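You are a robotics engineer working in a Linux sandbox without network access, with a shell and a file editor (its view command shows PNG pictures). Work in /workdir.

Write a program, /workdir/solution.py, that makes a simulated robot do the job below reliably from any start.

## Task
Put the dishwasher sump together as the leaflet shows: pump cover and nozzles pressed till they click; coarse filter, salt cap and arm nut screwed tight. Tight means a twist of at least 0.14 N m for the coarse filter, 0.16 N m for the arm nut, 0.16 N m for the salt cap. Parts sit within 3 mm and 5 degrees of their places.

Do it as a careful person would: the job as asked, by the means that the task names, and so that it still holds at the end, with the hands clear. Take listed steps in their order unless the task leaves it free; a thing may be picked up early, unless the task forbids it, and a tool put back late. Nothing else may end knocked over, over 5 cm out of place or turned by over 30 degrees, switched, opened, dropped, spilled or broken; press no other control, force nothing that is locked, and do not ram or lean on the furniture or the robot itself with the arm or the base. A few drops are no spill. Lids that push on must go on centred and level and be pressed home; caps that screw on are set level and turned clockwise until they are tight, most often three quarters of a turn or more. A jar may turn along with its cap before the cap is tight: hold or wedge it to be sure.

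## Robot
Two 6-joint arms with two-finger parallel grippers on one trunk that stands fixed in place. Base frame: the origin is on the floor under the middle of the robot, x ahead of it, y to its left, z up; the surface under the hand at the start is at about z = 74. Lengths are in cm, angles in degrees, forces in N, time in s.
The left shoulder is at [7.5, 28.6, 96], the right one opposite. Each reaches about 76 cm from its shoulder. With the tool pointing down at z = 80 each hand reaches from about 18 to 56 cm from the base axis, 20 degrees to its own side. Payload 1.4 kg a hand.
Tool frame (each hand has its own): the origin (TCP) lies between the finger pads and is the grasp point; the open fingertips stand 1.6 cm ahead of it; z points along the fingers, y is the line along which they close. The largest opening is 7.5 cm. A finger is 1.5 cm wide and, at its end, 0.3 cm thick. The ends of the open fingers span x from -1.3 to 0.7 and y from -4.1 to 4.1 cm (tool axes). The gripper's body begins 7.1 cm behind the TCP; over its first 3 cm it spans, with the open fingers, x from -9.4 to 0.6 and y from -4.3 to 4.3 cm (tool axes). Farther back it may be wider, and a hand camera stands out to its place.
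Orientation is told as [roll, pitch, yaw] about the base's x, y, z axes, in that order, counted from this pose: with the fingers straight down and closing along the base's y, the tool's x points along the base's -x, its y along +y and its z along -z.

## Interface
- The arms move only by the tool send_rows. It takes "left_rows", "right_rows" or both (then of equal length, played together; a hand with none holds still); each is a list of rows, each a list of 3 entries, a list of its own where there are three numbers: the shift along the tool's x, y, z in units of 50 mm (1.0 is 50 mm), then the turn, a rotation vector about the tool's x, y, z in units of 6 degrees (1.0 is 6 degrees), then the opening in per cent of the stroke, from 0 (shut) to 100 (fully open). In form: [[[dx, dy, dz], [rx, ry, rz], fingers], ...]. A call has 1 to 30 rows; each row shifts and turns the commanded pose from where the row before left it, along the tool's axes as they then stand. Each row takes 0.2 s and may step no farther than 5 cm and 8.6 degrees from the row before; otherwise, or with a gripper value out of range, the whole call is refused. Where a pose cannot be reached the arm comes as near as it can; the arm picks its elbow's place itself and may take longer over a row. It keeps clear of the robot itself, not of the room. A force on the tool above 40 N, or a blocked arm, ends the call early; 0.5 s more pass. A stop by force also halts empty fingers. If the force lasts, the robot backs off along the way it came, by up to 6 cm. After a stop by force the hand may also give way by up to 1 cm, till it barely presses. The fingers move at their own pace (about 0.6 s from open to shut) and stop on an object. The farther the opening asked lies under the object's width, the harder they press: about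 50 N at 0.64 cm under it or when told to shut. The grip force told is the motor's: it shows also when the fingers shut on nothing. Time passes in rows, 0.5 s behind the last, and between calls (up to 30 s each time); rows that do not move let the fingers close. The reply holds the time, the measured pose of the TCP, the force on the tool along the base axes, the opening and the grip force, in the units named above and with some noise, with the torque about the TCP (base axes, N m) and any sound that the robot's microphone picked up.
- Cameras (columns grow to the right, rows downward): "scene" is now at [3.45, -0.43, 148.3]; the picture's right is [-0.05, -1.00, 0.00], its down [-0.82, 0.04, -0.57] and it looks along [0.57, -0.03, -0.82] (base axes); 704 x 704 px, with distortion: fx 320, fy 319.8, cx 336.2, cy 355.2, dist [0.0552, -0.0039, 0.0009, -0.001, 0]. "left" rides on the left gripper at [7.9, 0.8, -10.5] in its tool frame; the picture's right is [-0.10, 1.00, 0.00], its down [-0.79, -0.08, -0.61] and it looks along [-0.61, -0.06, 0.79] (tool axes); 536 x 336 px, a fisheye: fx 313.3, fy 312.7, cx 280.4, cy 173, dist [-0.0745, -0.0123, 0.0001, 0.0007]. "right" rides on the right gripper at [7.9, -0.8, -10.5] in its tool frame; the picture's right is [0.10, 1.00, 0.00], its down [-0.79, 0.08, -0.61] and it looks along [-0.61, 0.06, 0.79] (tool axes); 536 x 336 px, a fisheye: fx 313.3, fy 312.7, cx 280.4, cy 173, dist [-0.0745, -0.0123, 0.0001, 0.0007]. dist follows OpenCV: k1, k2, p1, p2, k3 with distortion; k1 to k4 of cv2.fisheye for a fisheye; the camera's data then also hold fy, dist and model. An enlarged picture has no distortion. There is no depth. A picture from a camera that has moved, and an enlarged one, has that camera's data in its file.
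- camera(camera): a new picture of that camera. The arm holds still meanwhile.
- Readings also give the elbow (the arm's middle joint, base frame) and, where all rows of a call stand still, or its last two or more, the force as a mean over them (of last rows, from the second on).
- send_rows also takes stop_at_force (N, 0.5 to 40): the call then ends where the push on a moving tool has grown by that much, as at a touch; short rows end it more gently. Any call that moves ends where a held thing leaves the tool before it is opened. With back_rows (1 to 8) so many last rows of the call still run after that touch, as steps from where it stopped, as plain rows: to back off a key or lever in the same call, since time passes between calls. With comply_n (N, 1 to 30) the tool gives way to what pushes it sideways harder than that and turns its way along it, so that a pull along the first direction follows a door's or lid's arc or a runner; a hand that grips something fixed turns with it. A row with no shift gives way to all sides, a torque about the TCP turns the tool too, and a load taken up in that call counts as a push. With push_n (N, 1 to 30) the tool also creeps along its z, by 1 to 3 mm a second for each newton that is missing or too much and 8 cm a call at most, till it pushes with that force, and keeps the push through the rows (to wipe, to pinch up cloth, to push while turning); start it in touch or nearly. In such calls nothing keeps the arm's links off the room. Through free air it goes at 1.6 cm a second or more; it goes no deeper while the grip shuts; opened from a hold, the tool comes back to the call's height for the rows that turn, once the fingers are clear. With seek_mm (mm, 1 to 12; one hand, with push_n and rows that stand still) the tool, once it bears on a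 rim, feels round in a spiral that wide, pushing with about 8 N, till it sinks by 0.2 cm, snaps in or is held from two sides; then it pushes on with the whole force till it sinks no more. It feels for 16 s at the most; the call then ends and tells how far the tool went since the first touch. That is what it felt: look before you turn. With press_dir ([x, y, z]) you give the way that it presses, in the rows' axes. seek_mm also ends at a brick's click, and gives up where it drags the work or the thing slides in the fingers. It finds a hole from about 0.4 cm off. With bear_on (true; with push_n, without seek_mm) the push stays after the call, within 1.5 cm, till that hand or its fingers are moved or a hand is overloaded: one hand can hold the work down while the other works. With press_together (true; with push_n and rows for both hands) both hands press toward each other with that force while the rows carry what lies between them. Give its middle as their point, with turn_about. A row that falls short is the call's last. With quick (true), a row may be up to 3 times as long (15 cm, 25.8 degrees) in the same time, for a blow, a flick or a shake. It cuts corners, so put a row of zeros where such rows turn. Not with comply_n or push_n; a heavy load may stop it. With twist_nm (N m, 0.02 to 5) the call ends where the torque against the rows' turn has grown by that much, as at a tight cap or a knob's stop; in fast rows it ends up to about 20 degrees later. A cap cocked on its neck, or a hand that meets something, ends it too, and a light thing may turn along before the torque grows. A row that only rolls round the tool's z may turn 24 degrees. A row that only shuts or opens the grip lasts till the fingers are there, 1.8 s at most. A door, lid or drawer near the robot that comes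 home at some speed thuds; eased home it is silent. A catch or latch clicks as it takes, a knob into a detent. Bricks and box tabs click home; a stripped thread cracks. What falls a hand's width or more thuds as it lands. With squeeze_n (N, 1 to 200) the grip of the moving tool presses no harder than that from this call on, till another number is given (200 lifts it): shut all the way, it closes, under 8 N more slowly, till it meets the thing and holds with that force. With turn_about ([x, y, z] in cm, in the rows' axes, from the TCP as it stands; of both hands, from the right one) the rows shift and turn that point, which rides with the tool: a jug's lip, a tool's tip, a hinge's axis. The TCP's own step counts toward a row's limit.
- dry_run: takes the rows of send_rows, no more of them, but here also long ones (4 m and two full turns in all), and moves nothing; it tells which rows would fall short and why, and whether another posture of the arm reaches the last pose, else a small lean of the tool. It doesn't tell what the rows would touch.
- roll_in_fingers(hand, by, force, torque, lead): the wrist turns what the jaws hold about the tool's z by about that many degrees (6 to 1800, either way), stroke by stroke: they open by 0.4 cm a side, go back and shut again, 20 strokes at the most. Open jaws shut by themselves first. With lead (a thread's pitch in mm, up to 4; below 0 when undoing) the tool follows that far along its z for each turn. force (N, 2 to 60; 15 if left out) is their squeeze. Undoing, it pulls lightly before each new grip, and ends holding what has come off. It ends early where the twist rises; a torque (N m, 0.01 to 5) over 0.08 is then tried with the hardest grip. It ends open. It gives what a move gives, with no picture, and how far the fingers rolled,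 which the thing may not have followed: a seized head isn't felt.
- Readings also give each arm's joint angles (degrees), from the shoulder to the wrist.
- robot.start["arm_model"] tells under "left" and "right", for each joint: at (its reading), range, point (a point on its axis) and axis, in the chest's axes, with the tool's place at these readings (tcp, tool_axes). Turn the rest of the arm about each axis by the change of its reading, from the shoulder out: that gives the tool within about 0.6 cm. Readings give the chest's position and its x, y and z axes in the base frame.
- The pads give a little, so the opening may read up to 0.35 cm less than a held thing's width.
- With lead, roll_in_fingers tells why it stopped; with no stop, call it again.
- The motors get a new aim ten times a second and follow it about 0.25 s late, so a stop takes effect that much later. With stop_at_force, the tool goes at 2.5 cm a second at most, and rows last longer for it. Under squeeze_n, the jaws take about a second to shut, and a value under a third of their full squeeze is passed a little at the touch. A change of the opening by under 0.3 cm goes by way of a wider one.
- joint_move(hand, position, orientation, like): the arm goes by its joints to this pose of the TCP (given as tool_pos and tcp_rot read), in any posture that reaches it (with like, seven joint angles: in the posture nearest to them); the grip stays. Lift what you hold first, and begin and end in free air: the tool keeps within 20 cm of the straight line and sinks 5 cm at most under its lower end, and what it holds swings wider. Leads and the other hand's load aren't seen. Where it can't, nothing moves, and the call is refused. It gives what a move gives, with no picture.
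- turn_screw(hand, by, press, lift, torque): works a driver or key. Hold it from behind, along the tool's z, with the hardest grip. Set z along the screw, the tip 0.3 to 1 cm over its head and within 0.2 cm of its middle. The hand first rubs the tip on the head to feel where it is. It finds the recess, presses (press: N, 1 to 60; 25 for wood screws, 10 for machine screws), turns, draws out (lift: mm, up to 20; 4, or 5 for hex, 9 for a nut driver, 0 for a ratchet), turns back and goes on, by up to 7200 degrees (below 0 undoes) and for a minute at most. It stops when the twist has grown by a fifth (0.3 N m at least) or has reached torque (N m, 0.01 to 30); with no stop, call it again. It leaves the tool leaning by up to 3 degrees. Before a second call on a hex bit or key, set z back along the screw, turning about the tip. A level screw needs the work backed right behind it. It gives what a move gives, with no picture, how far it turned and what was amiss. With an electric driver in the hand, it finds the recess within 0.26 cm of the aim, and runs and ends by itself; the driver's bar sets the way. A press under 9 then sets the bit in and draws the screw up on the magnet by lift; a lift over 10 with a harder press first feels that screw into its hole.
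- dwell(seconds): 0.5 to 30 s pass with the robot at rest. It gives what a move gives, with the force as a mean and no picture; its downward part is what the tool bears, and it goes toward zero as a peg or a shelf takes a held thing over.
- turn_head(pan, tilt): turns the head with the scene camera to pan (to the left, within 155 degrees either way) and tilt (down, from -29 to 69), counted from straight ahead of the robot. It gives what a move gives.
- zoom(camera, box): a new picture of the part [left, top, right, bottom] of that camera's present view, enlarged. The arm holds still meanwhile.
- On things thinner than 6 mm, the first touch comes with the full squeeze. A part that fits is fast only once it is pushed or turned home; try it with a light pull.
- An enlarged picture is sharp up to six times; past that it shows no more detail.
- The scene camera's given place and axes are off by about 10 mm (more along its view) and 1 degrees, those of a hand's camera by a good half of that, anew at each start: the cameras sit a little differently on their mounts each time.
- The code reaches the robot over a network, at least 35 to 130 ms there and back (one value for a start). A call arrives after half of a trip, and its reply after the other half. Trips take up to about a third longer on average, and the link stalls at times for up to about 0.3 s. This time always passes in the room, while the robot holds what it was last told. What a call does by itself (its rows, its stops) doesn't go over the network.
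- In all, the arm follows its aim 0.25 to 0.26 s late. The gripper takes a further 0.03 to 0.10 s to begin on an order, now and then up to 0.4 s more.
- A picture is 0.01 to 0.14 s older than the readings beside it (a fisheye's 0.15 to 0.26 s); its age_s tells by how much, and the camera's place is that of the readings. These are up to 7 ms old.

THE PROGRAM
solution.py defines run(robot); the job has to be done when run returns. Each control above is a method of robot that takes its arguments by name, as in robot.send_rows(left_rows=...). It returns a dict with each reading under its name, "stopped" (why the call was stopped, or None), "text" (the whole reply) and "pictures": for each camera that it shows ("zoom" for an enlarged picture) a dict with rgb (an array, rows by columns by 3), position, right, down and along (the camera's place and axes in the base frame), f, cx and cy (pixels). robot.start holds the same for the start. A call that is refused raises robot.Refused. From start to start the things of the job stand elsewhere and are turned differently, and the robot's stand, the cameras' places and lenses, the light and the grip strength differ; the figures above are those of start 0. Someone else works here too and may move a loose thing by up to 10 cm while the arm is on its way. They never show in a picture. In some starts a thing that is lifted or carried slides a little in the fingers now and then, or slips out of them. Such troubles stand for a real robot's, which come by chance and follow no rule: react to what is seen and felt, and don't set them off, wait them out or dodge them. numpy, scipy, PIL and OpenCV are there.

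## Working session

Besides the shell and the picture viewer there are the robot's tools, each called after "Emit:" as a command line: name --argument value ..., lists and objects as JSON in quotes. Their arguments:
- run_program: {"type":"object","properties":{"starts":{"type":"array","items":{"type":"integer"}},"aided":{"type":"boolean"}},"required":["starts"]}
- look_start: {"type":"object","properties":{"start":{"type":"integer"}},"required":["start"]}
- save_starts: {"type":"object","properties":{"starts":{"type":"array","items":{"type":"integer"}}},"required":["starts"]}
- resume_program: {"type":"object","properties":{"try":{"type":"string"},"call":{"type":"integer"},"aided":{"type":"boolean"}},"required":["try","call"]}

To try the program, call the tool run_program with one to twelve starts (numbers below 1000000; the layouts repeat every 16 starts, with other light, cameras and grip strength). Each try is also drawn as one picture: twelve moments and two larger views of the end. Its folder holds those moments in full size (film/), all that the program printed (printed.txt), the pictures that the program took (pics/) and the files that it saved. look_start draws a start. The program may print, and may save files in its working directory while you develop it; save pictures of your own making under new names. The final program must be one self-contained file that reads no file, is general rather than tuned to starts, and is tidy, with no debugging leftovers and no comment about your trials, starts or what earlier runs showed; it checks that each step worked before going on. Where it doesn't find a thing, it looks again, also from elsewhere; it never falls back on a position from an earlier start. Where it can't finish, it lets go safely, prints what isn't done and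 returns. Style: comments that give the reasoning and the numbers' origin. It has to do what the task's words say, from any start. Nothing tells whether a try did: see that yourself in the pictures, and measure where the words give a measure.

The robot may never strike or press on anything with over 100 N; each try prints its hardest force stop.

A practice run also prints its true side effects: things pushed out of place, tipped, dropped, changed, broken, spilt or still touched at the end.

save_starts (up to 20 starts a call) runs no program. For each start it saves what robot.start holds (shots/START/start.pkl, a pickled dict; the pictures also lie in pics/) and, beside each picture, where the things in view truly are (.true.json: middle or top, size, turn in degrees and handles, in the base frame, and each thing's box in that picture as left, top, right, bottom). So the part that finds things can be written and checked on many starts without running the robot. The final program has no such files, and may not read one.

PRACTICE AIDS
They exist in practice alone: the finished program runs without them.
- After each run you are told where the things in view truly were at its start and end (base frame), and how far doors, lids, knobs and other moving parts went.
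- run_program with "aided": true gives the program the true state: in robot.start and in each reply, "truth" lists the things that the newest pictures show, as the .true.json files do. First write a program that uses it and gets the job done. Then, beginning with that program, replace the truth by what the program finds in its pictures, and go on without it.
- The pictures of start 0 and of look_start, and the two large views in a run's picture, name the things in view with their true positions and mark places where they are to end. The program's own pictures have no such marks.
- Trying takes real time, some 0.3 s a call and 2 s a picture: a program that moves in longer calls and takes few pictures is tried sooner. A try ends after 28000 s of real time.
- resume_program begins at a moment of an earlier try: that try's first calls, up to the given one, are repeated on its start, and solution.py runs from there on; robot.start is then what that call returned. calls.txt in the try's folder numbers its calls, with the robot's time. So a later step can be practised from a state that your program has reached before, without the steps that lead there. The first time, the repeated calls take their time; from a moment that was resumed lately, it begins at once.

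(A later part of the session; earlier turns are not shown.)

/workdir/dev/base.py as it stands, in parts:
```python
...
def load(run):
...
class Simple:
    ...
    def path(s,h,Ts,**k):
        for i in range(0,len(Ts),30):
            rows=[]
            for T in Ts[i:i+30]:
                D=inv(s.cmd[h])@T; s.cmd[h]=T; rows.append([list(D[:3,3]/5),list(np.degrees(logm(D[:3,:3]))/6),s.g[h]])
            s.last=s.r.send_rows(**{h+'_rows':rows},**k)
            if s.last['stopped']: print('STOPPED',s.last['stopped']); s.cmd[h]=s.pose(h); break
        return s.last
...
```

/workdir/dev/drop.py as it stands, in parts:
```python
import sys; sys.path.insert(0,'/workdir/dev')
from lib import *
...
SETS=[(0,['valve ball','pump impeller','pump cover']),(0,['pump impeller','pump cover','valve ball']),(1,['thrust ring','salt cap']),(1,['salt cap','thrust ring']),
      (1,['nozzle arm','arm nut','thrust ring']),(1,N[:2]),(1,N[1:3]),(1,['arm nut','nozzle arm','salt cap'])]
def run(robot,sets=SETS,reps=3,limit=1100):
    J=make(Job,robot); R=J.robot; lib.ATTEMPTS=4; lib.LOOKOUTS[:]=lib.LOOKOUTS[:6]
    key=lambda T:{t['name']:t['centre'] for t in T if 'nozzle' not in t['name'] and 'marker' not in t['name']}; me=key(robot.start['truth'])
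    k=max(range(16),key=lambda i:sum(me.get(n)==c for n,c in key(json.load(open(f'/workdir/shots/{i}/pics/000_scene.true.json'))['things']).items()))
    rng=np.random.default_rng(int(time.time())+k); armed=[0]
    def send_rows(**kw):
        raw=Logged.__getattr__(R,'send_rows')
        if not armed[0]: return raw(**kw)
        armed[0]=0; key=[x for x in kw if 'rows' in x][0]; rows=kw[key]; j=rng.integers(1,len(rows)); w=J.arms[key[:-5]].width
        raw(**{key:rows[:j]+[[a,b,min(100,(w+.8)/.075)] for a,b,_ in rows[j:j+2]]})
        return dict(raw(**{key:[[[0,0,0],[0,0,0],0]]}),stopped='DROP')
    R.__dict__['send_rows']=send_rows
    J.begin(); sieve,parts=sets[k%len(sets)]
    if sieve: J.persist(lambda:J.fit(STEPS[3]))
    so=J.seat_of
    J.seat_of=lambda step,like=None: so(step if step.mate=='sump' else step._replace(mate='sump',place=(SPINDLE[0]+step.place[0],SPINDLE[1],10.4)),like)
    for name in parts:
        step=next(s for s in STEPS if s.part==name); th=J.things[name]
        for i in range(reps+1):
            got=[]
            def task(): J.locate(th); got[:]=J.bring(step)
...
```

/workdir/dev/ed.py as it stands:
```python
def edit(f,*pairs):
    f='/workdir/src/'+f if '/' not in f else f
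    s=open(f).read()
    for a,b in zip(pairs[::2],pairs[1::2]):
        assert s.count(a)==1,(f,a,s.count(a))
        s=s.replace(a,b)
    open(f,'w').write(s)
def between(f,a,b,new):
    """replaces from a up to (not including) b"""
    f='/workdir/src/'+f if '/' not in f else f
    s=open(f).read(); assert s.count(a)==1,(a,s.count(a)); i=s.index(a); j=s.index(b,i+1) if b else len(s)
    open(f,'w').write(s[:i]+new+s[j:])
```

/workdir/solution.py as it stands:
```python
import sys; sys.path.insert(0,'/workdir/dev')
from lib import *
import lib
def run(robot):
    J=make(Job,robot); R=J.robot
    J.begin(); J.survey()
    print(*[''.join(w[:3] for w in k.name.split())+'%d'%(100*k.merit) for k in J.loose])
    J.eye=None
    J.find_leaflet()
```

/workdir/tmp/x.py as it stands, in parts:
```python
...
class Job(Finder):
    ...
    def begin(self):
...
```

Emit:
run_program --starts '[0,4,7,8,10,11,13,14,15,97]' --aided true

```text
start 0: the program ran to its end; ended at 129 s after 37 calls; force stops 0; side effects: none; picture: runs/038_start0/film.png
truly, at the start (base frame, cm): pump impeller middle [50.5, -33.1, 76.3], turned -122.0 degrees; valve ball middle [42.4, -45.9, 76.0], turned -32.0 degrees; flat sieve middle [38.6, 21.3, 76.0], turned -75.0 degrees; fine filter middle [61.1, 14.2, 77.0], turned -69.0 degrees; thrust ring middle [47.6, -37.7, 75.7], turned -122.0 degrees; nozzle arm middle [61.9, -36.5, 75.0], turned -97.0 degrees; pump cover middle [54.2, 32.6, 75.5], turned -100.0 degrees; coarse filter middle [69.3, 22.9, 77.6], turned -91.0 degrees; arm nut middle [44.9, -42.1, 76.0], turned -122.0 degrees; yellow nozzle middle [39.8, -37.8, 75.6], turned -122.0 degrees; green nozzle middle [45.2, -29.4, 75.6], turned -122.0 degrees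; green nozzle middle [37.2, -42.0, 75.6], turned -122.0 degrees; yellow nozzle middle [42.5, -33.6, 75.6], turned -122.0 degrees; salt cap middle [69.5, -41.3, 74.9], turned -96.0 degrees; sieve rest middle [38.3, 22.5, 74.7], turned -75.0 degrees; peg board middle [44.6, -37.8, 74.9], turned -122.0 degrees
truly, at the end (base frame, cm): pump impeller middle [50.5, -33.1, 76.3], turned -122.0 degrees; valve ball middle [42.4, -45.9, 76.0], turned -32.0 degrees; flat sieve middle [38.6, 21.3, 76.0], turned -75.0 degrees; fine filter middle [61.1, 14.2, 77.0], turned -69.0 degrees; thrust ring middle [47.6, -37.7, 75.7], turned -122.0 degrees; nozzle arm middle [61.9, -36.5, 75.0], turned -97.0 degrees; pump cover middle [54.2, 32.6, 75.5], turned -100.0 degrees; coarse filter middle [69.3, 22.9, 77.6], turned -91.0 degrees; arm nut middle [44.9, -42.1, 76.0], turned -122.0 degrees; yellow nozzle middle [39.8, -37.8, 75.6], turned -122.0 degrees; green nozzle middle [45.2, -29.4, 75.6], turned -122.0 degrees; green nozzle middle [37.2, -42.0, 75.6], turned -122.0 degrees; yellow nozzle middle [42.5, -33.6, 75.6], turned -122.0 degrees; salt cap middle [69.5, -41.3, 74.9], turned -96.0 degrees; marker ball middle [42.0, 55.0, 76.5], turned -90.0 degrees; brass thumb nut middle [44.5, 49.5, 75.7], turned -90.0 degrees
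pegboa97 valbal97 pumimp83 pumcov80 flasie83 finfil82 coafil77 salcap62 thrrin92 nozarm90 armnut90 grenoz181 grenoz279 yelnoz184 yelnoz283

start 4: the program ran to its end; ended at 137 s after 37 calls; force stops 0; side effects: none; picture: runs/038_start4/film.png
truly, at the start (base frame, cm): pump impeller middle [42.5, -31.7, 76.3], turned -90.0 degrees; valve ball middle [42.4, -46.9, 76.0], turned 0.0 degrees; flat sieve middle [37.3, 24.5, 76.0], turned -101.0 degrees; fine filter middle [61.3, 12.1, 77.0], turned -90.0 degrees; thrust ring middle [42.5, -37.1, 75.7], turned -90.0 degrees; nozzle arm middle [60.9, -32.0, 75.0], turned -118.0 degrees; pump cover middle [58.4, 25.0, 75.5], turned -103.0 degrees; coarse filter middle [50.7, 13.7, 77.6], turned -110.0 degrees; arm nut middle [42.4, -42.3, 76.0], turned -90.0 degrees; yellow nozzle middle [35.9, -41.3, 75.6], turned -90.0 degrees; green nozzle middle [36.0, -31.3, 75.6], turned -90.0 degrees; green nozzle middle [35.9, -46.3, 75.6], turned -90.0 degrees; yellow nozzle middle [36.0, -36.3, 75.6], turned -90.0 degrees; salt cap middle [67.2, -49.1, 74.9], turned -68.0 degrees; peg board middle [39.9, -38.9, 74.9], turned -90.0 degrees; sieve rest middle [37.6, 25.7, 74.7], turned -101.0 degrees
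truly, at the end (base frame, cm): pump impeller middle [42.5, -31.7, 76.3], turned -90.0 degrees; valve ball middle [42.4, -46.9, 76.0], turned 0.0 degrees; flat sieve middle [37.3, 24.5, 76.0], turned -101.0 degrees; fine filter middle [61.3, 12.1, 77.0], turned -90.0 degrees; thrust ring middle [42.5, -37.1, 75.7], turned -90.0 degrees; nozzle arm middle [60.9, -32.0, 75.0], turned -118.0 degrees; pump cover middle [58.4, 25.0, 75.5], turned -103.0 degrees; coarse filter middle [50.7, 13.7, 77.6], turned -110.0 degrees; arm nut middle [42.4, -42.3, 76.0], turned -90.0 degrees; yellow nozzle middle [35.9, -41.3, 75.6], turned -90.0 degrees; green nozzle middle [36.0, -31.3, 75.6], turned -90.0 degrees; green nozzle middle [35.9, -46.3, 75.6], turned -90.0 degrees; yellow nozzle middle [36.0, -36.3, 75.6], turned -90.0 degrees; salt cap middle [67.2, -49.1, 74.9], turned -68.0 degrees; marker ball middle [42.0, 55.0, 76.5], turned -90.0 degrees; brass thumb nut middle [44.5, 49.5, 75.7], turned -90.0 degrees
pegboa94 valbal97 pumimp88 pumcov81 flasie85 finfil81 coafil79 salcap78 thrrin84 nozarm89 armnut87 grenoz180 grenoz279 yelnoz182 yelnoz281

start 7: the program ran to its end; ended at 126 s after 37 calls; force stops 0; side effects: none; picture: runs/038_start7/film.png
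truly, at the start (base frame, cm): pump impeller middle [44.4, -32.5, 76.3], turned -101.0 degrees; valve ball middle [41.5, -47.5, 76.0], turned -11.0 degrees; flat sieve middle [41.9, 24.2, 76.0], turned -98.0 degrees; fine filter middle [64.7, 9.9, 77.0], turned -61.0 degrees; thrust ring middle [43.4, -37.8, 75.7], turned -101.0 degrees; nozzle arm middle [62.3, -32.5, 75.0], turned -98.0 degrees; pump cover middle [59.8, 31.8, 75.5], turned -108.0 degrees; coarse filter middle [56.4, 23.1, 77.6], turned -126.0 degrees; arm nut middle [42.4, -42.9, 76.0], turned -101.0 degrees; yellow nozzle middle [36.2, -40.8, 75.6], turned -101.0 degrees; green nozzle middle [38.1, -31.0, 75.6], turned -101.0 degrees; green nozzle middle [35.2, -45.7, 75.6], turned -101.0 degrees; yellow nozzle middle [37.1, -35.9, 75.6], turned -101.0 degrees; salt cap middle [65.0, -50.3, 74.9], turned -100.0 degrees; peg board middle [40.6, -39.1, 74.9], turned -101.0 degrees; sieve rest middle [42.0, 25.5, 74.7], turned -98.0 degrees
truly, at the end (base frame, cm): pump impeller middle [44.4, -32.5, 76.3], turned -101.0 degrees; valve ball middle [41.5, -47.5, 76.0], turned -11.0 degrees; flat sieve middle [41.9, 24.2, 76.0], turned -98.0 degrees; fine filter middle [64.7, 9.9, 77.0], turned -61.0 degrees; thrust ring middle [43.4, -37.8, 75.7], turned -101.0 degrees; nozzle arm middle [62.3, -32.5, 75.0], turned -98.0 degrees; pump cover middle [59.8, 31.8, 75.5], turned -108.0 degrees; coarse filter middle [56.4, 23.1, 77.6], turned -126.0 degrees; arm nut middle [42.4, -42.9, 76.0], turned -101.0 degrees; yellow nozzle middle [36.2, -40.8, 75.6], turned -101.0 degrees; green nozzle middle [38.1, -31.0, 75.6], turned -101.0 degrees; green nozzle middle [35.2, -45.7, 75.6], turned -101.0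 degrees; yellow nozzle middle [37.1, -35.9, 75.6], turned -101.0 degrees; salt cap middle [65.0, -50.3, 74.9], turned -100.0 degrees; marker ball middle [42.0, 55.0, 76.5], turned -90.0 degrees; brass thumb nut middle [44.5, 49.5, 75.7], turned -90.0 degrees
pegboa93 valbal96 pumimp84 pumcov80 flasie85 finfil83 coafil80 salcap74 thrrin89 nozarm92 armnut93 grenoz180 grenoz277 yelnoz186 yelnoz286

start 8: the program ran to its end; ended at 131 s after 36 calls; force stops 0; side effects: none; picture: runs/038_start8/film.png
truly, at the start (base frame, cm): pump impeller middle [43.5, -35.0, 76.3], turned -122.0 degrees; valve ball middle [35.4, -47.9, 76.0], turned -32.0 degrees; flat sieve middle [44.6, 19.8, 76.0], turned -88.0 degrees; fine filter middle [66.8, 13.3, 77.0], turned -110.0 degrees; thrust ring middle [40.6, -39.6, 75.7], turned -122.0 degrees; nozzle arm middle [60.9, -25.6, 75.0], turned -91.0 degrees; pump cover middle [73.4, 22.7, 75.5], turned -81.0 degrees; coarse filter middle [57.3, 14.9, 77.6], turned -124.0 degrees; arm nut middle [37.8, -44.0, 76.0], turned -122.0 degrees; yellow nozzle middle [32.8, -39.7, 75.6], turned -122.0 degrees; green nozzle middle [38.2, -31.3, 75.6], turned -122.0 degrees; green nozzle middle [30.1, -44.0, 75.6], turned -122.0 degrees; yellow nozzle middle [35.5, -35.5, 75.6], turned -122.0 degrees; salt cap middle [69.7, -44.6, 74.9], turned -62.0 degrees; sieve rest middle [44.6, 21.1, 74.7], turned -88.0 degrees; peg board middle [37.5, -39.8, 74.9], turned -122.0 degrees
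truly, at the end (base frame, cm): pump impeller middle [43.5, -35.0, 76.3], turned -122.0 degrees; valve ball middle [35.4, -47.9, 76.0], turned -32.0 degrees; flat sieve middle [44.6, 19.8, 76.0], turned -88.0 degrees; fine filter middle [66.8, 13.3, 77.0], turned -110.0 degrees; thrust ring middle [40.6, -39.6, 75.7], turned -122.0 degrees; nozzle arm middle [60.9, -25.6, 75.0], turned -91.0 degrees; pump cover middle [73.4, 22.7, 75.5], turned -81.0 degrees; coarse filter middle [57.3, 14.9, 77.6], turned -124.0 degrees; arm nut middle [37.8, -44.0, 76.0], turned -122.0 degrees; yellow nozzle middle [32.8, -39.7, 75.6], turned -122.0 degrees; green nozzle middle [38.2, -31.3, 75.6], turned -122.0 degrees; green nozzle middle [30.1, -44.0, 75.6], turned -122.0 degrees; yellow nozzle middle [35.5, -35.5, 75.6], turned -122.0 degrees; salt cap middle [69.7, -44.6, 74.9], turned -62.0 degrees; marker ball middle [42.0, 55.0, 76.5], turned -90.0 degrees; brass thumb nut middle [44.5, 49.5, 75.7], turned -90.0 degrees
pegboa96 valbal96 pumimp84 pumcov78 flasie83 finfil82 coafil78 salcap69 thrrin88 nozarm88 armnut92 grenoz179 grenoz278 yelnoz185 yelnoz281

start 10: the program ran to its end; ended at 131 s after 37 calls; force stops 0; side effects: none; picture: runs/038_start10/film.png
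truly, at the start (base frame, cm): pump impeller middle [41.2, -30.1, 76.3], turned -82.0 degrees; valve ball middle [43.3, -45.1, 76.0], turned 8.0 degrees; flat sieve middle [38.2, 23.4, 76.0], turned -59.0 degrees; fine filter middle [64.0, 10.0, 77.0], turned -84.0 degrees; thrust ring middle [41.9, -35.4, 75.7], turned -82.0 degrees; nozzle arm middle [57.4, -34.9, 75.0], turned -91.0 degrees; pump cover middle [62.3, 31.1, 75.5], turned -85.0 degrees; coarse filter middle [65.1, 17.9, 77.6], turned -104.0 degrees; arm nut middle [42.7, -40.6, 76.0], turned -82.0 degrees; yellow nozzle middle [36.1, -40.6, 75.6], turned -82.0 degrees; green nozzle middle [34.7, -30.7, 75.6], turned -82.0 degrees; green nozzle middle [36.8, -45.5, 75.6], turned -82.0 degrees; yellow nozzle middle [35.4, -35.6, 75.6], turned -82.0 degrees; salt cap middle [72.6, -47.6, 74.9], turned -106.0 degrees; sieve rest middle [37.5, 24.5, 74.7], turned -59.0 degrees; peg board middle [39.7, -37.5, 74.9], turned -82.0 degrees
truly, at the end (base frame, cm): pump impeller middle [41.2, -30.1, 76.3], turned -82.0 degrees; valve ball middle [43.3, -45.1, 76.0], turned 8.0 degrees; flat sieve middle [38.2, 23.4, 76.0], turned -59.0 degrees; fine filter middle [64.0, 10.0, 77.0], turned -84.0 degrees; thrust ring middle [41.9, -35.4, 75.7], turned -82.0 degrees; nozzle arm middle [57.4, -34.9, 75.0], turned -91.0 degrees; pump cover middle [62.3, 31.1, 75.5], turned -85.0 degrees; coarse filter middle [65.1, 17.9, 77.6], turned -104.0 degrees; arm nut middle [42.7, -40.6, 76.0], turned -82.0 degrees; yellow nozzle middle [36.1, -40.6, 75.6], turned -82.0 degrees; green nozzle middle [34.7, -30.7, 75.6], turned -82.0 degrees; green nozzle middle [36.8, -45.5, 75.6], turned -82.0 degrees; yellow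 nozzle middle [35.4, -35.6, 75.6], turned -82.0 degrees; salt cap middle [72.6, -47.6, 74.9], turned -106.0 degrees; marker ball middle [42.0, 55.0, 76.5], turned -90.0 degrees; brass thumb nut middle [44.5, 49.5, 75.7], turned -90.0 degrees
pegboa93 valbal99 pumimp88 pumcov77 flasie80 finfil80 coafil80 salcap80 thrrin87 nozarm90 armnut92 grenoz182 grenoz281 yelnoz185 yelnoz283

start 11: the program ran to its end; ended at 129 s after 36 calls; force stops 0; side effects: none; picture: runs/038_start11/film.png
truly, at the start (base frame, cm): pump impeller middle [35.2, -29.8, 76.3], turned -53.0 degrees; valve ball middle [44.4, -42.0, 76.0], turned 37.0 degrees; flat sieve middle [42.5, 22.0, 76.0], turned -120.0 degrees; fine filter middle [62.1, 9.1, 77.0], turned -93.0 degrees; thrust ring middle [38.5, -34.1, 75.7], turned -53.0 degrees; nozzle arm middle [62.2, -35.5, 75.0], turned -103.0 degrees; pump cover middle [60.6, 28.2, 75.5], turned -62.0 degrees; coarse filter middle [69.1, 23.8, 77.6], turned -105.0 degrees; arm nut middle [41.6, -38.3, 76.0], turned -53.0 degrees; yellow nozzle middle [35.9, -41.5, 75.6], turned -53.0 degrees; green nozzle middle [29.9, -33.5, 75.6], turned -53.0 degrees; green nozzle middle [38.9, -45.5, 75.6], turned -53.0 degrees; yellow nozzle middle [32.9, -37.5, 75.6], turned -53.0 degrees; salt cap middle [51.8, -53.7, 74.9], turned -94.0 degrees; peg board middle [37.6, -37.1, 74.9], turned -53.0 degrees; sieve rest middle [43.1, 23.1, 74.7], turned -120.0 degrees
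truly, at the end (base frame, cm): pump impeller middle [35.2, -29.8, 76.3], turned -53.0 degrees; valve ball middle [44.4, -42.0, 76.0], turned 37.0 degrees; flat sieve middle [42.5, 22.0, 76.0], turned -120.0 degrees; fine filter middle [62.1, 9.1, 77.0], turned -93.0 degrees; thrust ring middle [38.5, -34.1, 75.7], turned -53.0 degrees; nozzle arm middle [62.2, -35.5, 75.0], turned -103.0 degrees; pump cover middle [60.6, 28.2, 75.5], turned -62.0 degrees; coarse filter middle [69.1, 23.8, 77.6], turned -105.0 degrees; arm nut middle [41.6, -38.3, 76.0], turned -53.0 degrees; yellow nozzle middle [35.9, -41.5, 75.6], turned -53.0 degrees; green nozzle middle [29.9, -33.5, 75.6], turned -53.0 degrees; green nozzle middle [38.9, -45.5, 75.6], turned -53.0 degrees; yellow nozzle middle [32.9, -37.5, 75.6], turned -53.0 degrees; salt cap middle [51.8, -53.7, 74.9], turned -94.0 degrees; marker ball middle [42.0, 55.0, 76.5], turned -90.0 degrees; brass thumb nut middle [44.5, 49.5, 75.7], turned -90.0 degrees
pegboa97 valbal97 pumimp85 pumcov81 flasie86 finfil80 coafil77 salcap73 thrrin90 nozarm89 armnut90 grenoz181 grenoz276 yelnoz182 yelnoz282

start 13: the program ran to its end; ended at 127 s after 37 calls; force stops 0; side effects: none; picture: runs/038_start13/film.png
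truly, at the start (base frame, cm): pump impeller middle [48.0, -29.8, 76.3], turned -108.0 degrees; valve ball middle [43.4, -44.3, 76.0], turned -18.0 degrees; flat sieve middle [38.3, 18.9, 76.0], turned -81.0 degrees; fine filter middle [64.2, 10.0, 77.0], turned -61.0 degrees; thrust ring middle [46.3, -34.9, 75.7], turned -108.0 degrees; nozzle arm middle [62.7, -28.0, 75.0], turned -120.0 degrees; pump cover middle [56.1, 27.6, 75.5], turned -109.0 degrees; coarse filter middle [52.0, 15.1, 77.6], turned -89.0 degrees; arm nut middle [44.8, -39.9, 76.0], turned -108.0 degrees; yellow nozzle middle [38.8, -37.1, 75.6], turned -108.0 degrees; green nozzle middle [41.9, -27.5, 75.6], turned -108.0 degrees; green nozzle middle [37.3, -41.8, 75.6], turned -108.0 degrees; yellow nozzle middle [40.3, -32.3, 75.6], turned -108.0 degrees; salt cap middle [64.1, -45.4, 74.9], turned -69.0 degrees; sieve rest middle [38.2, 20.2, 74.7], turned -81.0 degrees; peg board middle [43.4, -35.9, 74.9], turned -108.0 degrees
truly, at the end (base frame, cm): pump impeller middle [48.0, -29.8, 76.3], turned -108.0 degrees; valve ball middle [43.4, -44.3, 76.0], turned -18.0 degrees; flat sieve middle [38.3, 18.9, 76.0], turned -81.0 degrees; fine filter middle [64.2, 10.0, 77.0], turned -61.0 degrees; thrust ring middle [46.3, -34.9, 75.7], turned -108.0 degrees; nozzle arm middle [62.7, -28.0, 75.0], turned -120.0 degrees; pump cover middle [56.1, 27.6, 75.5], turned -109.0 degrees; coarse filter middle [52.0, 15.1, 77.6], turned -89.0 degrees; arm nut middle [44.8, -39.9, 76.0], turned -108.0 degrees; yellow nozzle middle [38.8, -37.1, 75.6], turned -108.0 degrees; green nozzle middle [41.9, -27.5, 75.6], turned -108.0 degrees; green nozzle middle [37.3, -41.8, 75.6], turned -108.0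 degrees; yellow nozzle middle [40.3, -32.3, 75.6], turned -108.0 degrees; salt cap middle [64.1, -45.4, 74.9], turned -69.0 degrees; marker ball middle [42.0, 55.0, 76.5], turned -90.0 degrees; brass thumb nut middle [44.5, 49.5, 75.7], turned -90.0 degrees
pegboa91 valbal95 pumimp85 pumcov79 flasie82 finfil79 coafil77 salcap67 thrrin85 nozarm90 armnut88 grenoz174 grenoz273 yelnoz180 yelnoz278

start 14: the program ran to its end; ended at 126 s after 36 calls; force stops 0; side effects: none; picture: runs/038_start14/film.png
truly, at the start (base frame, cm): pump impeller middle [38.9, -31.5, 76.3], turned -53.0 degrees; valve ball middle [48.1, -43.6, 76.0], turned 37.0 degrees; flat sieve middle [37.2, 18.1, 76.0], turned -92.0 degrees; fine filter middle [49.4, 15.9, 77.0], turned -104.0 degrees; thrust ring middle [42.1, -35.8, 75.7], turned -53.0 degrees; nozzle arm middle [56.6, -35.8, 75.0], turned -91.0 degrees; pump cover middle [58.4, 30.1, 75.5], turned -104.0 degrees; coarse filter middle [65.0, 21.2, 77.6], turned -101.0 degrees; arm nut middle [45.3, -40.0, 76.0], turned -53.0 degrees; yellow nozzle middle [39.6, -43.2, 75.6], turned -53.0 degrees; green nozzle middle [33.5, -35.2, 75.6], turned -53.0 degrees; green nozzle middle [42.6, -47.2, 75.6], turned -53.0 degrees; yellow nozzle middle [36.5, -39.2, 75.6], turned -53.0 degrees; salt cap middle [58.6, -56.0, 74.9], turned -73.0 degrees; sieve rest middle [37.2, 19.4, 74.7], turned -92.0 degrees; brass thumb nut middle [44.5, 49.5, 75.7], turned -90.0 degrees
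truly, at the end (base frame, cm): pump impeller middle [38.9, -31.5, 76.3], turned -53.0 degrees; valve ball middle [48.1, -43.6, 76.0], turned 37.0 degrees; flat sieve middle [37.2, 18.1, 76.0], turned -92.0 degrees; fine filter middle [49.4, 15.9, 77.0], turned -104.0 degrees; thrust ring middle [42.1, -35.8, 75.7], turned -53.0 degrees; nozzle arm middle [56.6, -35.8, 75.0], turned -91.0 degrees; pump cover middle [58.4, 30.1, 75.5], turned -104.0 degrees; coarse filter middle [65.0, 21.2, 77.6], turned -101.0 degrees; arm nut middle [45.3, -40.0, 76.0], turned -53.0 degrees; yellow nozzle middle [39.6, -43.2, 75.6], turned -53.0 degrees; green nozzle middle [33.5, -35.2, 75.6], turned -53.0 degrees; green nozzle middle [42.6, -47.2, 75.6], turned -53.0 degrees; yellow nozzle middle [36.5, -39.2, 75.6], turned -53.0 degrees; salt cap middle [58.6, -56.0, 74.9], turned -73.0 degrees; marker ball middle [42.0, 55.0, 76.5], turned -90.0 degrees; brass thumb nut middle [44.5, 49.5, 75.7], turned -90.0 degrees
pegboa98 valbal97 pumimp86 pumcov80 flasie86 finfil79 coafil77 salcap79 thrrin87 nozarm89 armnut92 grenoz180 grenoz275 yelnoz180 yelnoz279

start 15: the program ran to its end; ended at 127 s after 36 calls; force stops 0; side effects: none; picture: runs/038_start15/film.png
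truly, at the start (base frame, cm): pump impeller middle [47.4, -31.0, 76.3], turned -80.0 degrees; valve ball middle [50.0, -46.0, 76.0], turned 10.0 degrees; flat sieve middle [37.2, 24.2, 76.0], turned -86.0 degrees; fine filter middle [64.8, 5.7, 77.0], turned -81.0 degrees; thrust ring middle [48.3, -36.3, 75.7], turned -80.0 degrees; nozzle arm middle [57.6, -34.9, 75.0], turned -91.0 degrees; pump cover middle [70.1, 26.9, 75.5], turned -124.0 degrees; coarse filter middle [59.1, 23.6, 77.6], turned -130.0 degrees; arm nut middle [49.2, -41.5, 76.0], turned -80.0 degrees; yellow nozzle middle [42.6, -41.7, 75.6], turned -80.0 degrees; green nozzle middle [40.9, -31.9, 75.6], turned -80.0 degrees; green nozzle middle [43.5, -46.6, 75.6], turned -80.0 degrees; yellow nozzle middle [41.8, -36.8, 75.6], turned -80.0 degrees; salt cap middle [73.6, -43.2, 74.9], turned -105.0 degrees; sieve rest middle [37.1, 25.4, 74.7], turned -86.0 degrees; brass thumb nut middle [44.5, 49.5, 75.7], turned -90.0 degrees
truly, at the end (base frame, cm): pump impeller middle [47.4, -31.0, 76.3], turned -80.0 degrees; valve ball middle [50.0, -46.0, 76.0], turned 10.0 degrees; flat sieve middle [37.2, 24.2, 76.0], turned -86.0 degrees; fine filter middle [64.8, 5.7, 77.0], turned -81.0 degrees; thrust ring middle [48.3, -36.3, 75.7], turned -80.0 degrees; nozzle arm middle [57.6, -34.9, 75.0], turned -91.0 degrees; pump cover middle [70.1, 26.9, 75.5], turned -124.0 degrees; coarse filter middle [59.1, 23.6, 77.6], turned -130.0 degrees; arm nut middle [49.2, -41.5, 76.0], turned -80.0 degrees; yellow nozzle middle [42.6, -41.7, 75.6], turned -80.0 degrees; green nozzle middle [40.9, -31.9, 75.6], turned -80.0 degrees; green nozzle middle [43.5, -46.6, 75.6], turned -80.0 degrees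; yellow nozzle middle [41.8, -36.8, 75.6], turned -80.0 degrees; salt cap middle [73.6, -43.2, 74.9], turned -105.0 degrees; marker ball middle [42.0, 55.0, 76.5], turned -90.0 degrees; brass thumb nut middle [44.5, 49.5, 75.7], turned -90.0 degrees
pegboa94 valbal97 pumimp88 pumcov82 flasie82 finfil82 coafil77 salcap74 thrrin85 nozarm85 armnut91 grenoz175 grenoz275 yelnoz181 yelnoz281

start 97: the program ran to its end; ended at 131 s after 37 calls; force stops 0; side effects: none; picture: runs/038_start97/film.png
truly, at the start (base frame, cm): pump impeller middle [38.2, -27.7, 76.3], turned -54.0 degrees; valve ball middle [47.1, -40.0, 76.0], turned 36.0 degrees; flat sieve middle [39.1, 18.4, 76.0], turned -80.0 degrees; fine filter middle [56.9, 11.4, 77.0], turned -103.0 degrees; thrust ring middle [41.3, -32.1, 75.7], turned -54.0 degrees; nozzle arm middle [60.3, -36.1, 75.0], turned -68.0 degrees; pump cover middle [60.2, 35.3, 75.5], turned -88.0 degrees; coarse filter middle [56.9, 19.6, 77.6], turned -60.0 degrees; arm nut middle [44.4, -36.3, 76.0], turned -54.0 degrees; yellow nozzle middle [38.6, -39.4, 75.6], turned -54.0 degrees; green nozzle middle [32.7, -31.3, 75.6], turned -54.0 degrees; green nozzle middle [41.5, -43.4, 75.6], turned -54.0 degrees; yellow nozzle middle [35.7, -35.3, 75.6], turned -54.0 degrees; salt cap middle [69.7, -50.4, 74.9], turned -90.0 degrees; sieve rest middle [38.8, 19.7, 74.7], turned -80.0 degrees; peg board middle [40.4, -35.0, 74.9], turned -54.0 degrees
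truly, at the end (base frame, cm): pump impeller middle [38.2, -27.7, 76.3], turned -54.0 degrees; valve ball middle [47.1, -40.0, 76.0], turned 36.0 degrees; flat sieve middle [39.1, 18.4, 76.0], turned -80.0 degrees; fine filter middle [56.9, 11.4, 77.0], turned -103.0 degrees; thrust ring middle [41.3, -32.1, 75.7], turned -54.0 degrees; nozzle arm middle [60.3, -36.1, 75.0], turned -68.0 degrees; pump cover middle [60.2, 35.3, 75.5], turned -88.0 degrees; coarse filter middle [56.9, 19.6, 77.6], turned -60.0 degrees; arm nut middle [44.4, -36.3, 76.0], turned -54.0 degrees; yellow nozzle middle [38.6, -39.4, 75.6], turned -54.0 degrees; green nozzle middle [32.7, -31.3, 75.6], turned -54.0 degrees; green nozzle middle [41.5, -43.4, 75.6], turned -54.0 degrees; yellow nozzle middle [35.7, -35.3, 75.6], turned -54.0 degrees; salt cap middle [69.7, -50.4, 74.9], turned -90.0 degrees; marker ball middle [42.0, 55.0, 76.5], turned -90.0 degrees; brass thumb nut middle [44.5, 49.5, 75.7], turned -90.0 degrees
pegboa97 valbal96 pumimp86 pumcov80 flasie83 finfil81 coafil79 salcap76 thrrin88 nozarm87 armnut92 grenoz180 grenoz277 yelnoz182 yelnoz281
```

```bash
cd /workdir; python - <<'E'
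import pickle,numpy as np,glob
L=pickle.load(open('tmp/leaflets.pkl','rb'))
for r in sorted(glob.glob('runs/038_*')):
    n=int(r.split('start')[1]); P=L[n%16]; print(n,P[:2,3].round(),round(np.degrees(np.arctan2(P[1,0],P[0,0]))),*[l.strip() for l in open(r+'/notes.txt') if l.startswith(('leaflet','SUMP'))],sep=' | ')
    print('    ',*[l.split('[')[0] for l in open(r+'/notes.txt') if l.startswith('sump')])
E
```

```text
0 | [76. -9.] | -86 | SUMP [49.08 -7.82 74.  ] -90.442 | leaflet 0.83[ 77. -10.]-87 0.62[ 77. -19.]-86 0.54[ 77. -14.]-84 | leaflet 0.91[ 76. -10.]-85 0.83[ 76. -10.]-86 0.82[79. -8.]-85
     sump 0.886 0.917 1125  sump 0.755 0.836 1173  sump 0.887 0.905 1278 
10 | [ 76. -19.] | -75 | SUMP [49.36 -7.3  74.  ] -90.38 | leaflet 0.65[ 76. -20.]-72 0.48[ 79. -27.]-72 0.42[ 74. -11.]-70 | leaflet 0.96[ 77. -19.]-75 0.87[ 79. -22.]-75 0.75[ 75. -12.]-75
     sump 0.72 0.879 1136  sump 0.639 0.878 1173  sump 0.783 0.904 1276 
11 | [77. -3.] | -86 | SUMP [49.09 -7.89 74.  ] -90.345 | leaflet 0.81[77. -4.]-87 0.62[ 78. -13.]-86 0.59[77.  5.]-85 | leaflet 0.90[77. -4.]-85 0.87[77. -4.]-86 0.77[76. -5.]-87
     sump 0.791 0.859 1142  sump 0.672 0.89 1171  sump 0.878 0.908 1275 
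13 | [ 82. -13.] | -89 | SUMP [48.82 -7.03 74.  ] -90.123 | leaflet 0.69[ 83. -13.]-90 0.51[ 86. -13.]-98 0.46[86. -5.]-93 | leaflet 0.89[ 83. -14.]-91 0.88[ 83. -13.]-91 0.84[ 85. -16.]-90
     sump 0.682 0.902 1140  sump 0.811 0.869 1171  sump 0.848 0.901 1276 
14 | [ 75. -21.] | -76 | SUMP [48.93 -6.31 74.  ] -89.59 | leaflet 0.65[ 75. -19.]-74 0.51[ 78. -28.]-73 0.50[ 73. -20.]-67 | leaflet 0.83[ 76. -19.]-76 0.75[ 76. -20.]-76 0.73[ 78. -22.]-77
     sump 0.62 0.82 1135  sump 0.762 0.91 1173  sump 0.746 0.909 1278 
15 | [89. -8.] | -91 | SUMP [48.99 -6.98 74.  ] -90.046 | leaflet 0.72[82. -8.]-89 0.55[83.  1.]-89 0.54[ 83. -16.]-87 | leaflet 0.92[83. -8.]-90 0.92[83. -9.]-89 0.87[81. -7.]-88
     sump 0.693 0.868 1135  sump 0.812 0.9 1171  sump 0.827 0.895 1277 
4 | [78.  6.] | -94 | SUMP [48.96 -7.83 74.  ] -90.16 | leaflet 0.82[78.  6.]-93 0.60[79.  9.]-94 0.59[79. 15.]-94 | leaflet 0.92[78.  6.]-94 0.87[78.  6.]-95 0.86[78.  6.]-94
     sump 0.721 0.885 1130  sump 0.809 0.905 1178  sump 0.859 0.908 1276 
7 | [80.  3.] | -83 | SUMP [49.32 -6.4  74.  ] -89.535 | leaflet 0.61[80.  4.]-80 0.50[86.  4.]-80 0.46[ 87. -12.]-88 | leaflet 0.84[81.  4.]-81 0.80[82. -5.]-82 0.77[83.  6.]-81
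     sump 0.736 0.901 1136  sump 0.702 0.911 1173  sump 0.71 0.902 1278 
8 | [ 80. -15.] | -77 | SUMP [49.12 -7.36 74.  ] -90.212 | leaflet 0.66[ 79. -16.]-76 0.49[ 82. -24.]-74 0.47[ 81. -20.]-75 | leaflet 0.87[ 82. -17.]-78 0.85[ 80. -16.]-77 0.74[ 71. -19.]-90
     sump 0.852 0.888 1129  sump 0.761 0.872 1170  sump 0.869 0.906 1280 
97 | [73. -2.] | -89 | SUMP [49.   -7.53 74.  ] -90.164 | leaflet 0.70[74. -3.]-88 0.51[ 74. -12.]-88 0.48[69. -4.]-93 | leaflet 0.84[74. -3.]-90 0.81[74. -3.]-88 0.71[ 74. -11.]-89
     sump 0.837 0.874 1134  sump 0.678 0.907 1172  sump 0.674 0.908 1280 
```

```bash
cd /workdir; python - <<'E'
import sys; sys.path.insert(0,'/workdir/dev')
from ed import *
edit('/workdir/dev/drop.py',"    J.begin(); sieve","    if k%8 in HEADLESS: R.start={a:b for a,b in R.start.items() if a!='head pan, tilt'}\n    J.begin(); sieve","def run(robot,sets=SETS,reps=3,limit=1100)","HEADLESS=(0,2,4,5)\ndef run(robot,sets=SETS,reps=2,limit=1500)")
E
cp dev/drop.py solution.py
```

```text
(no output)
```

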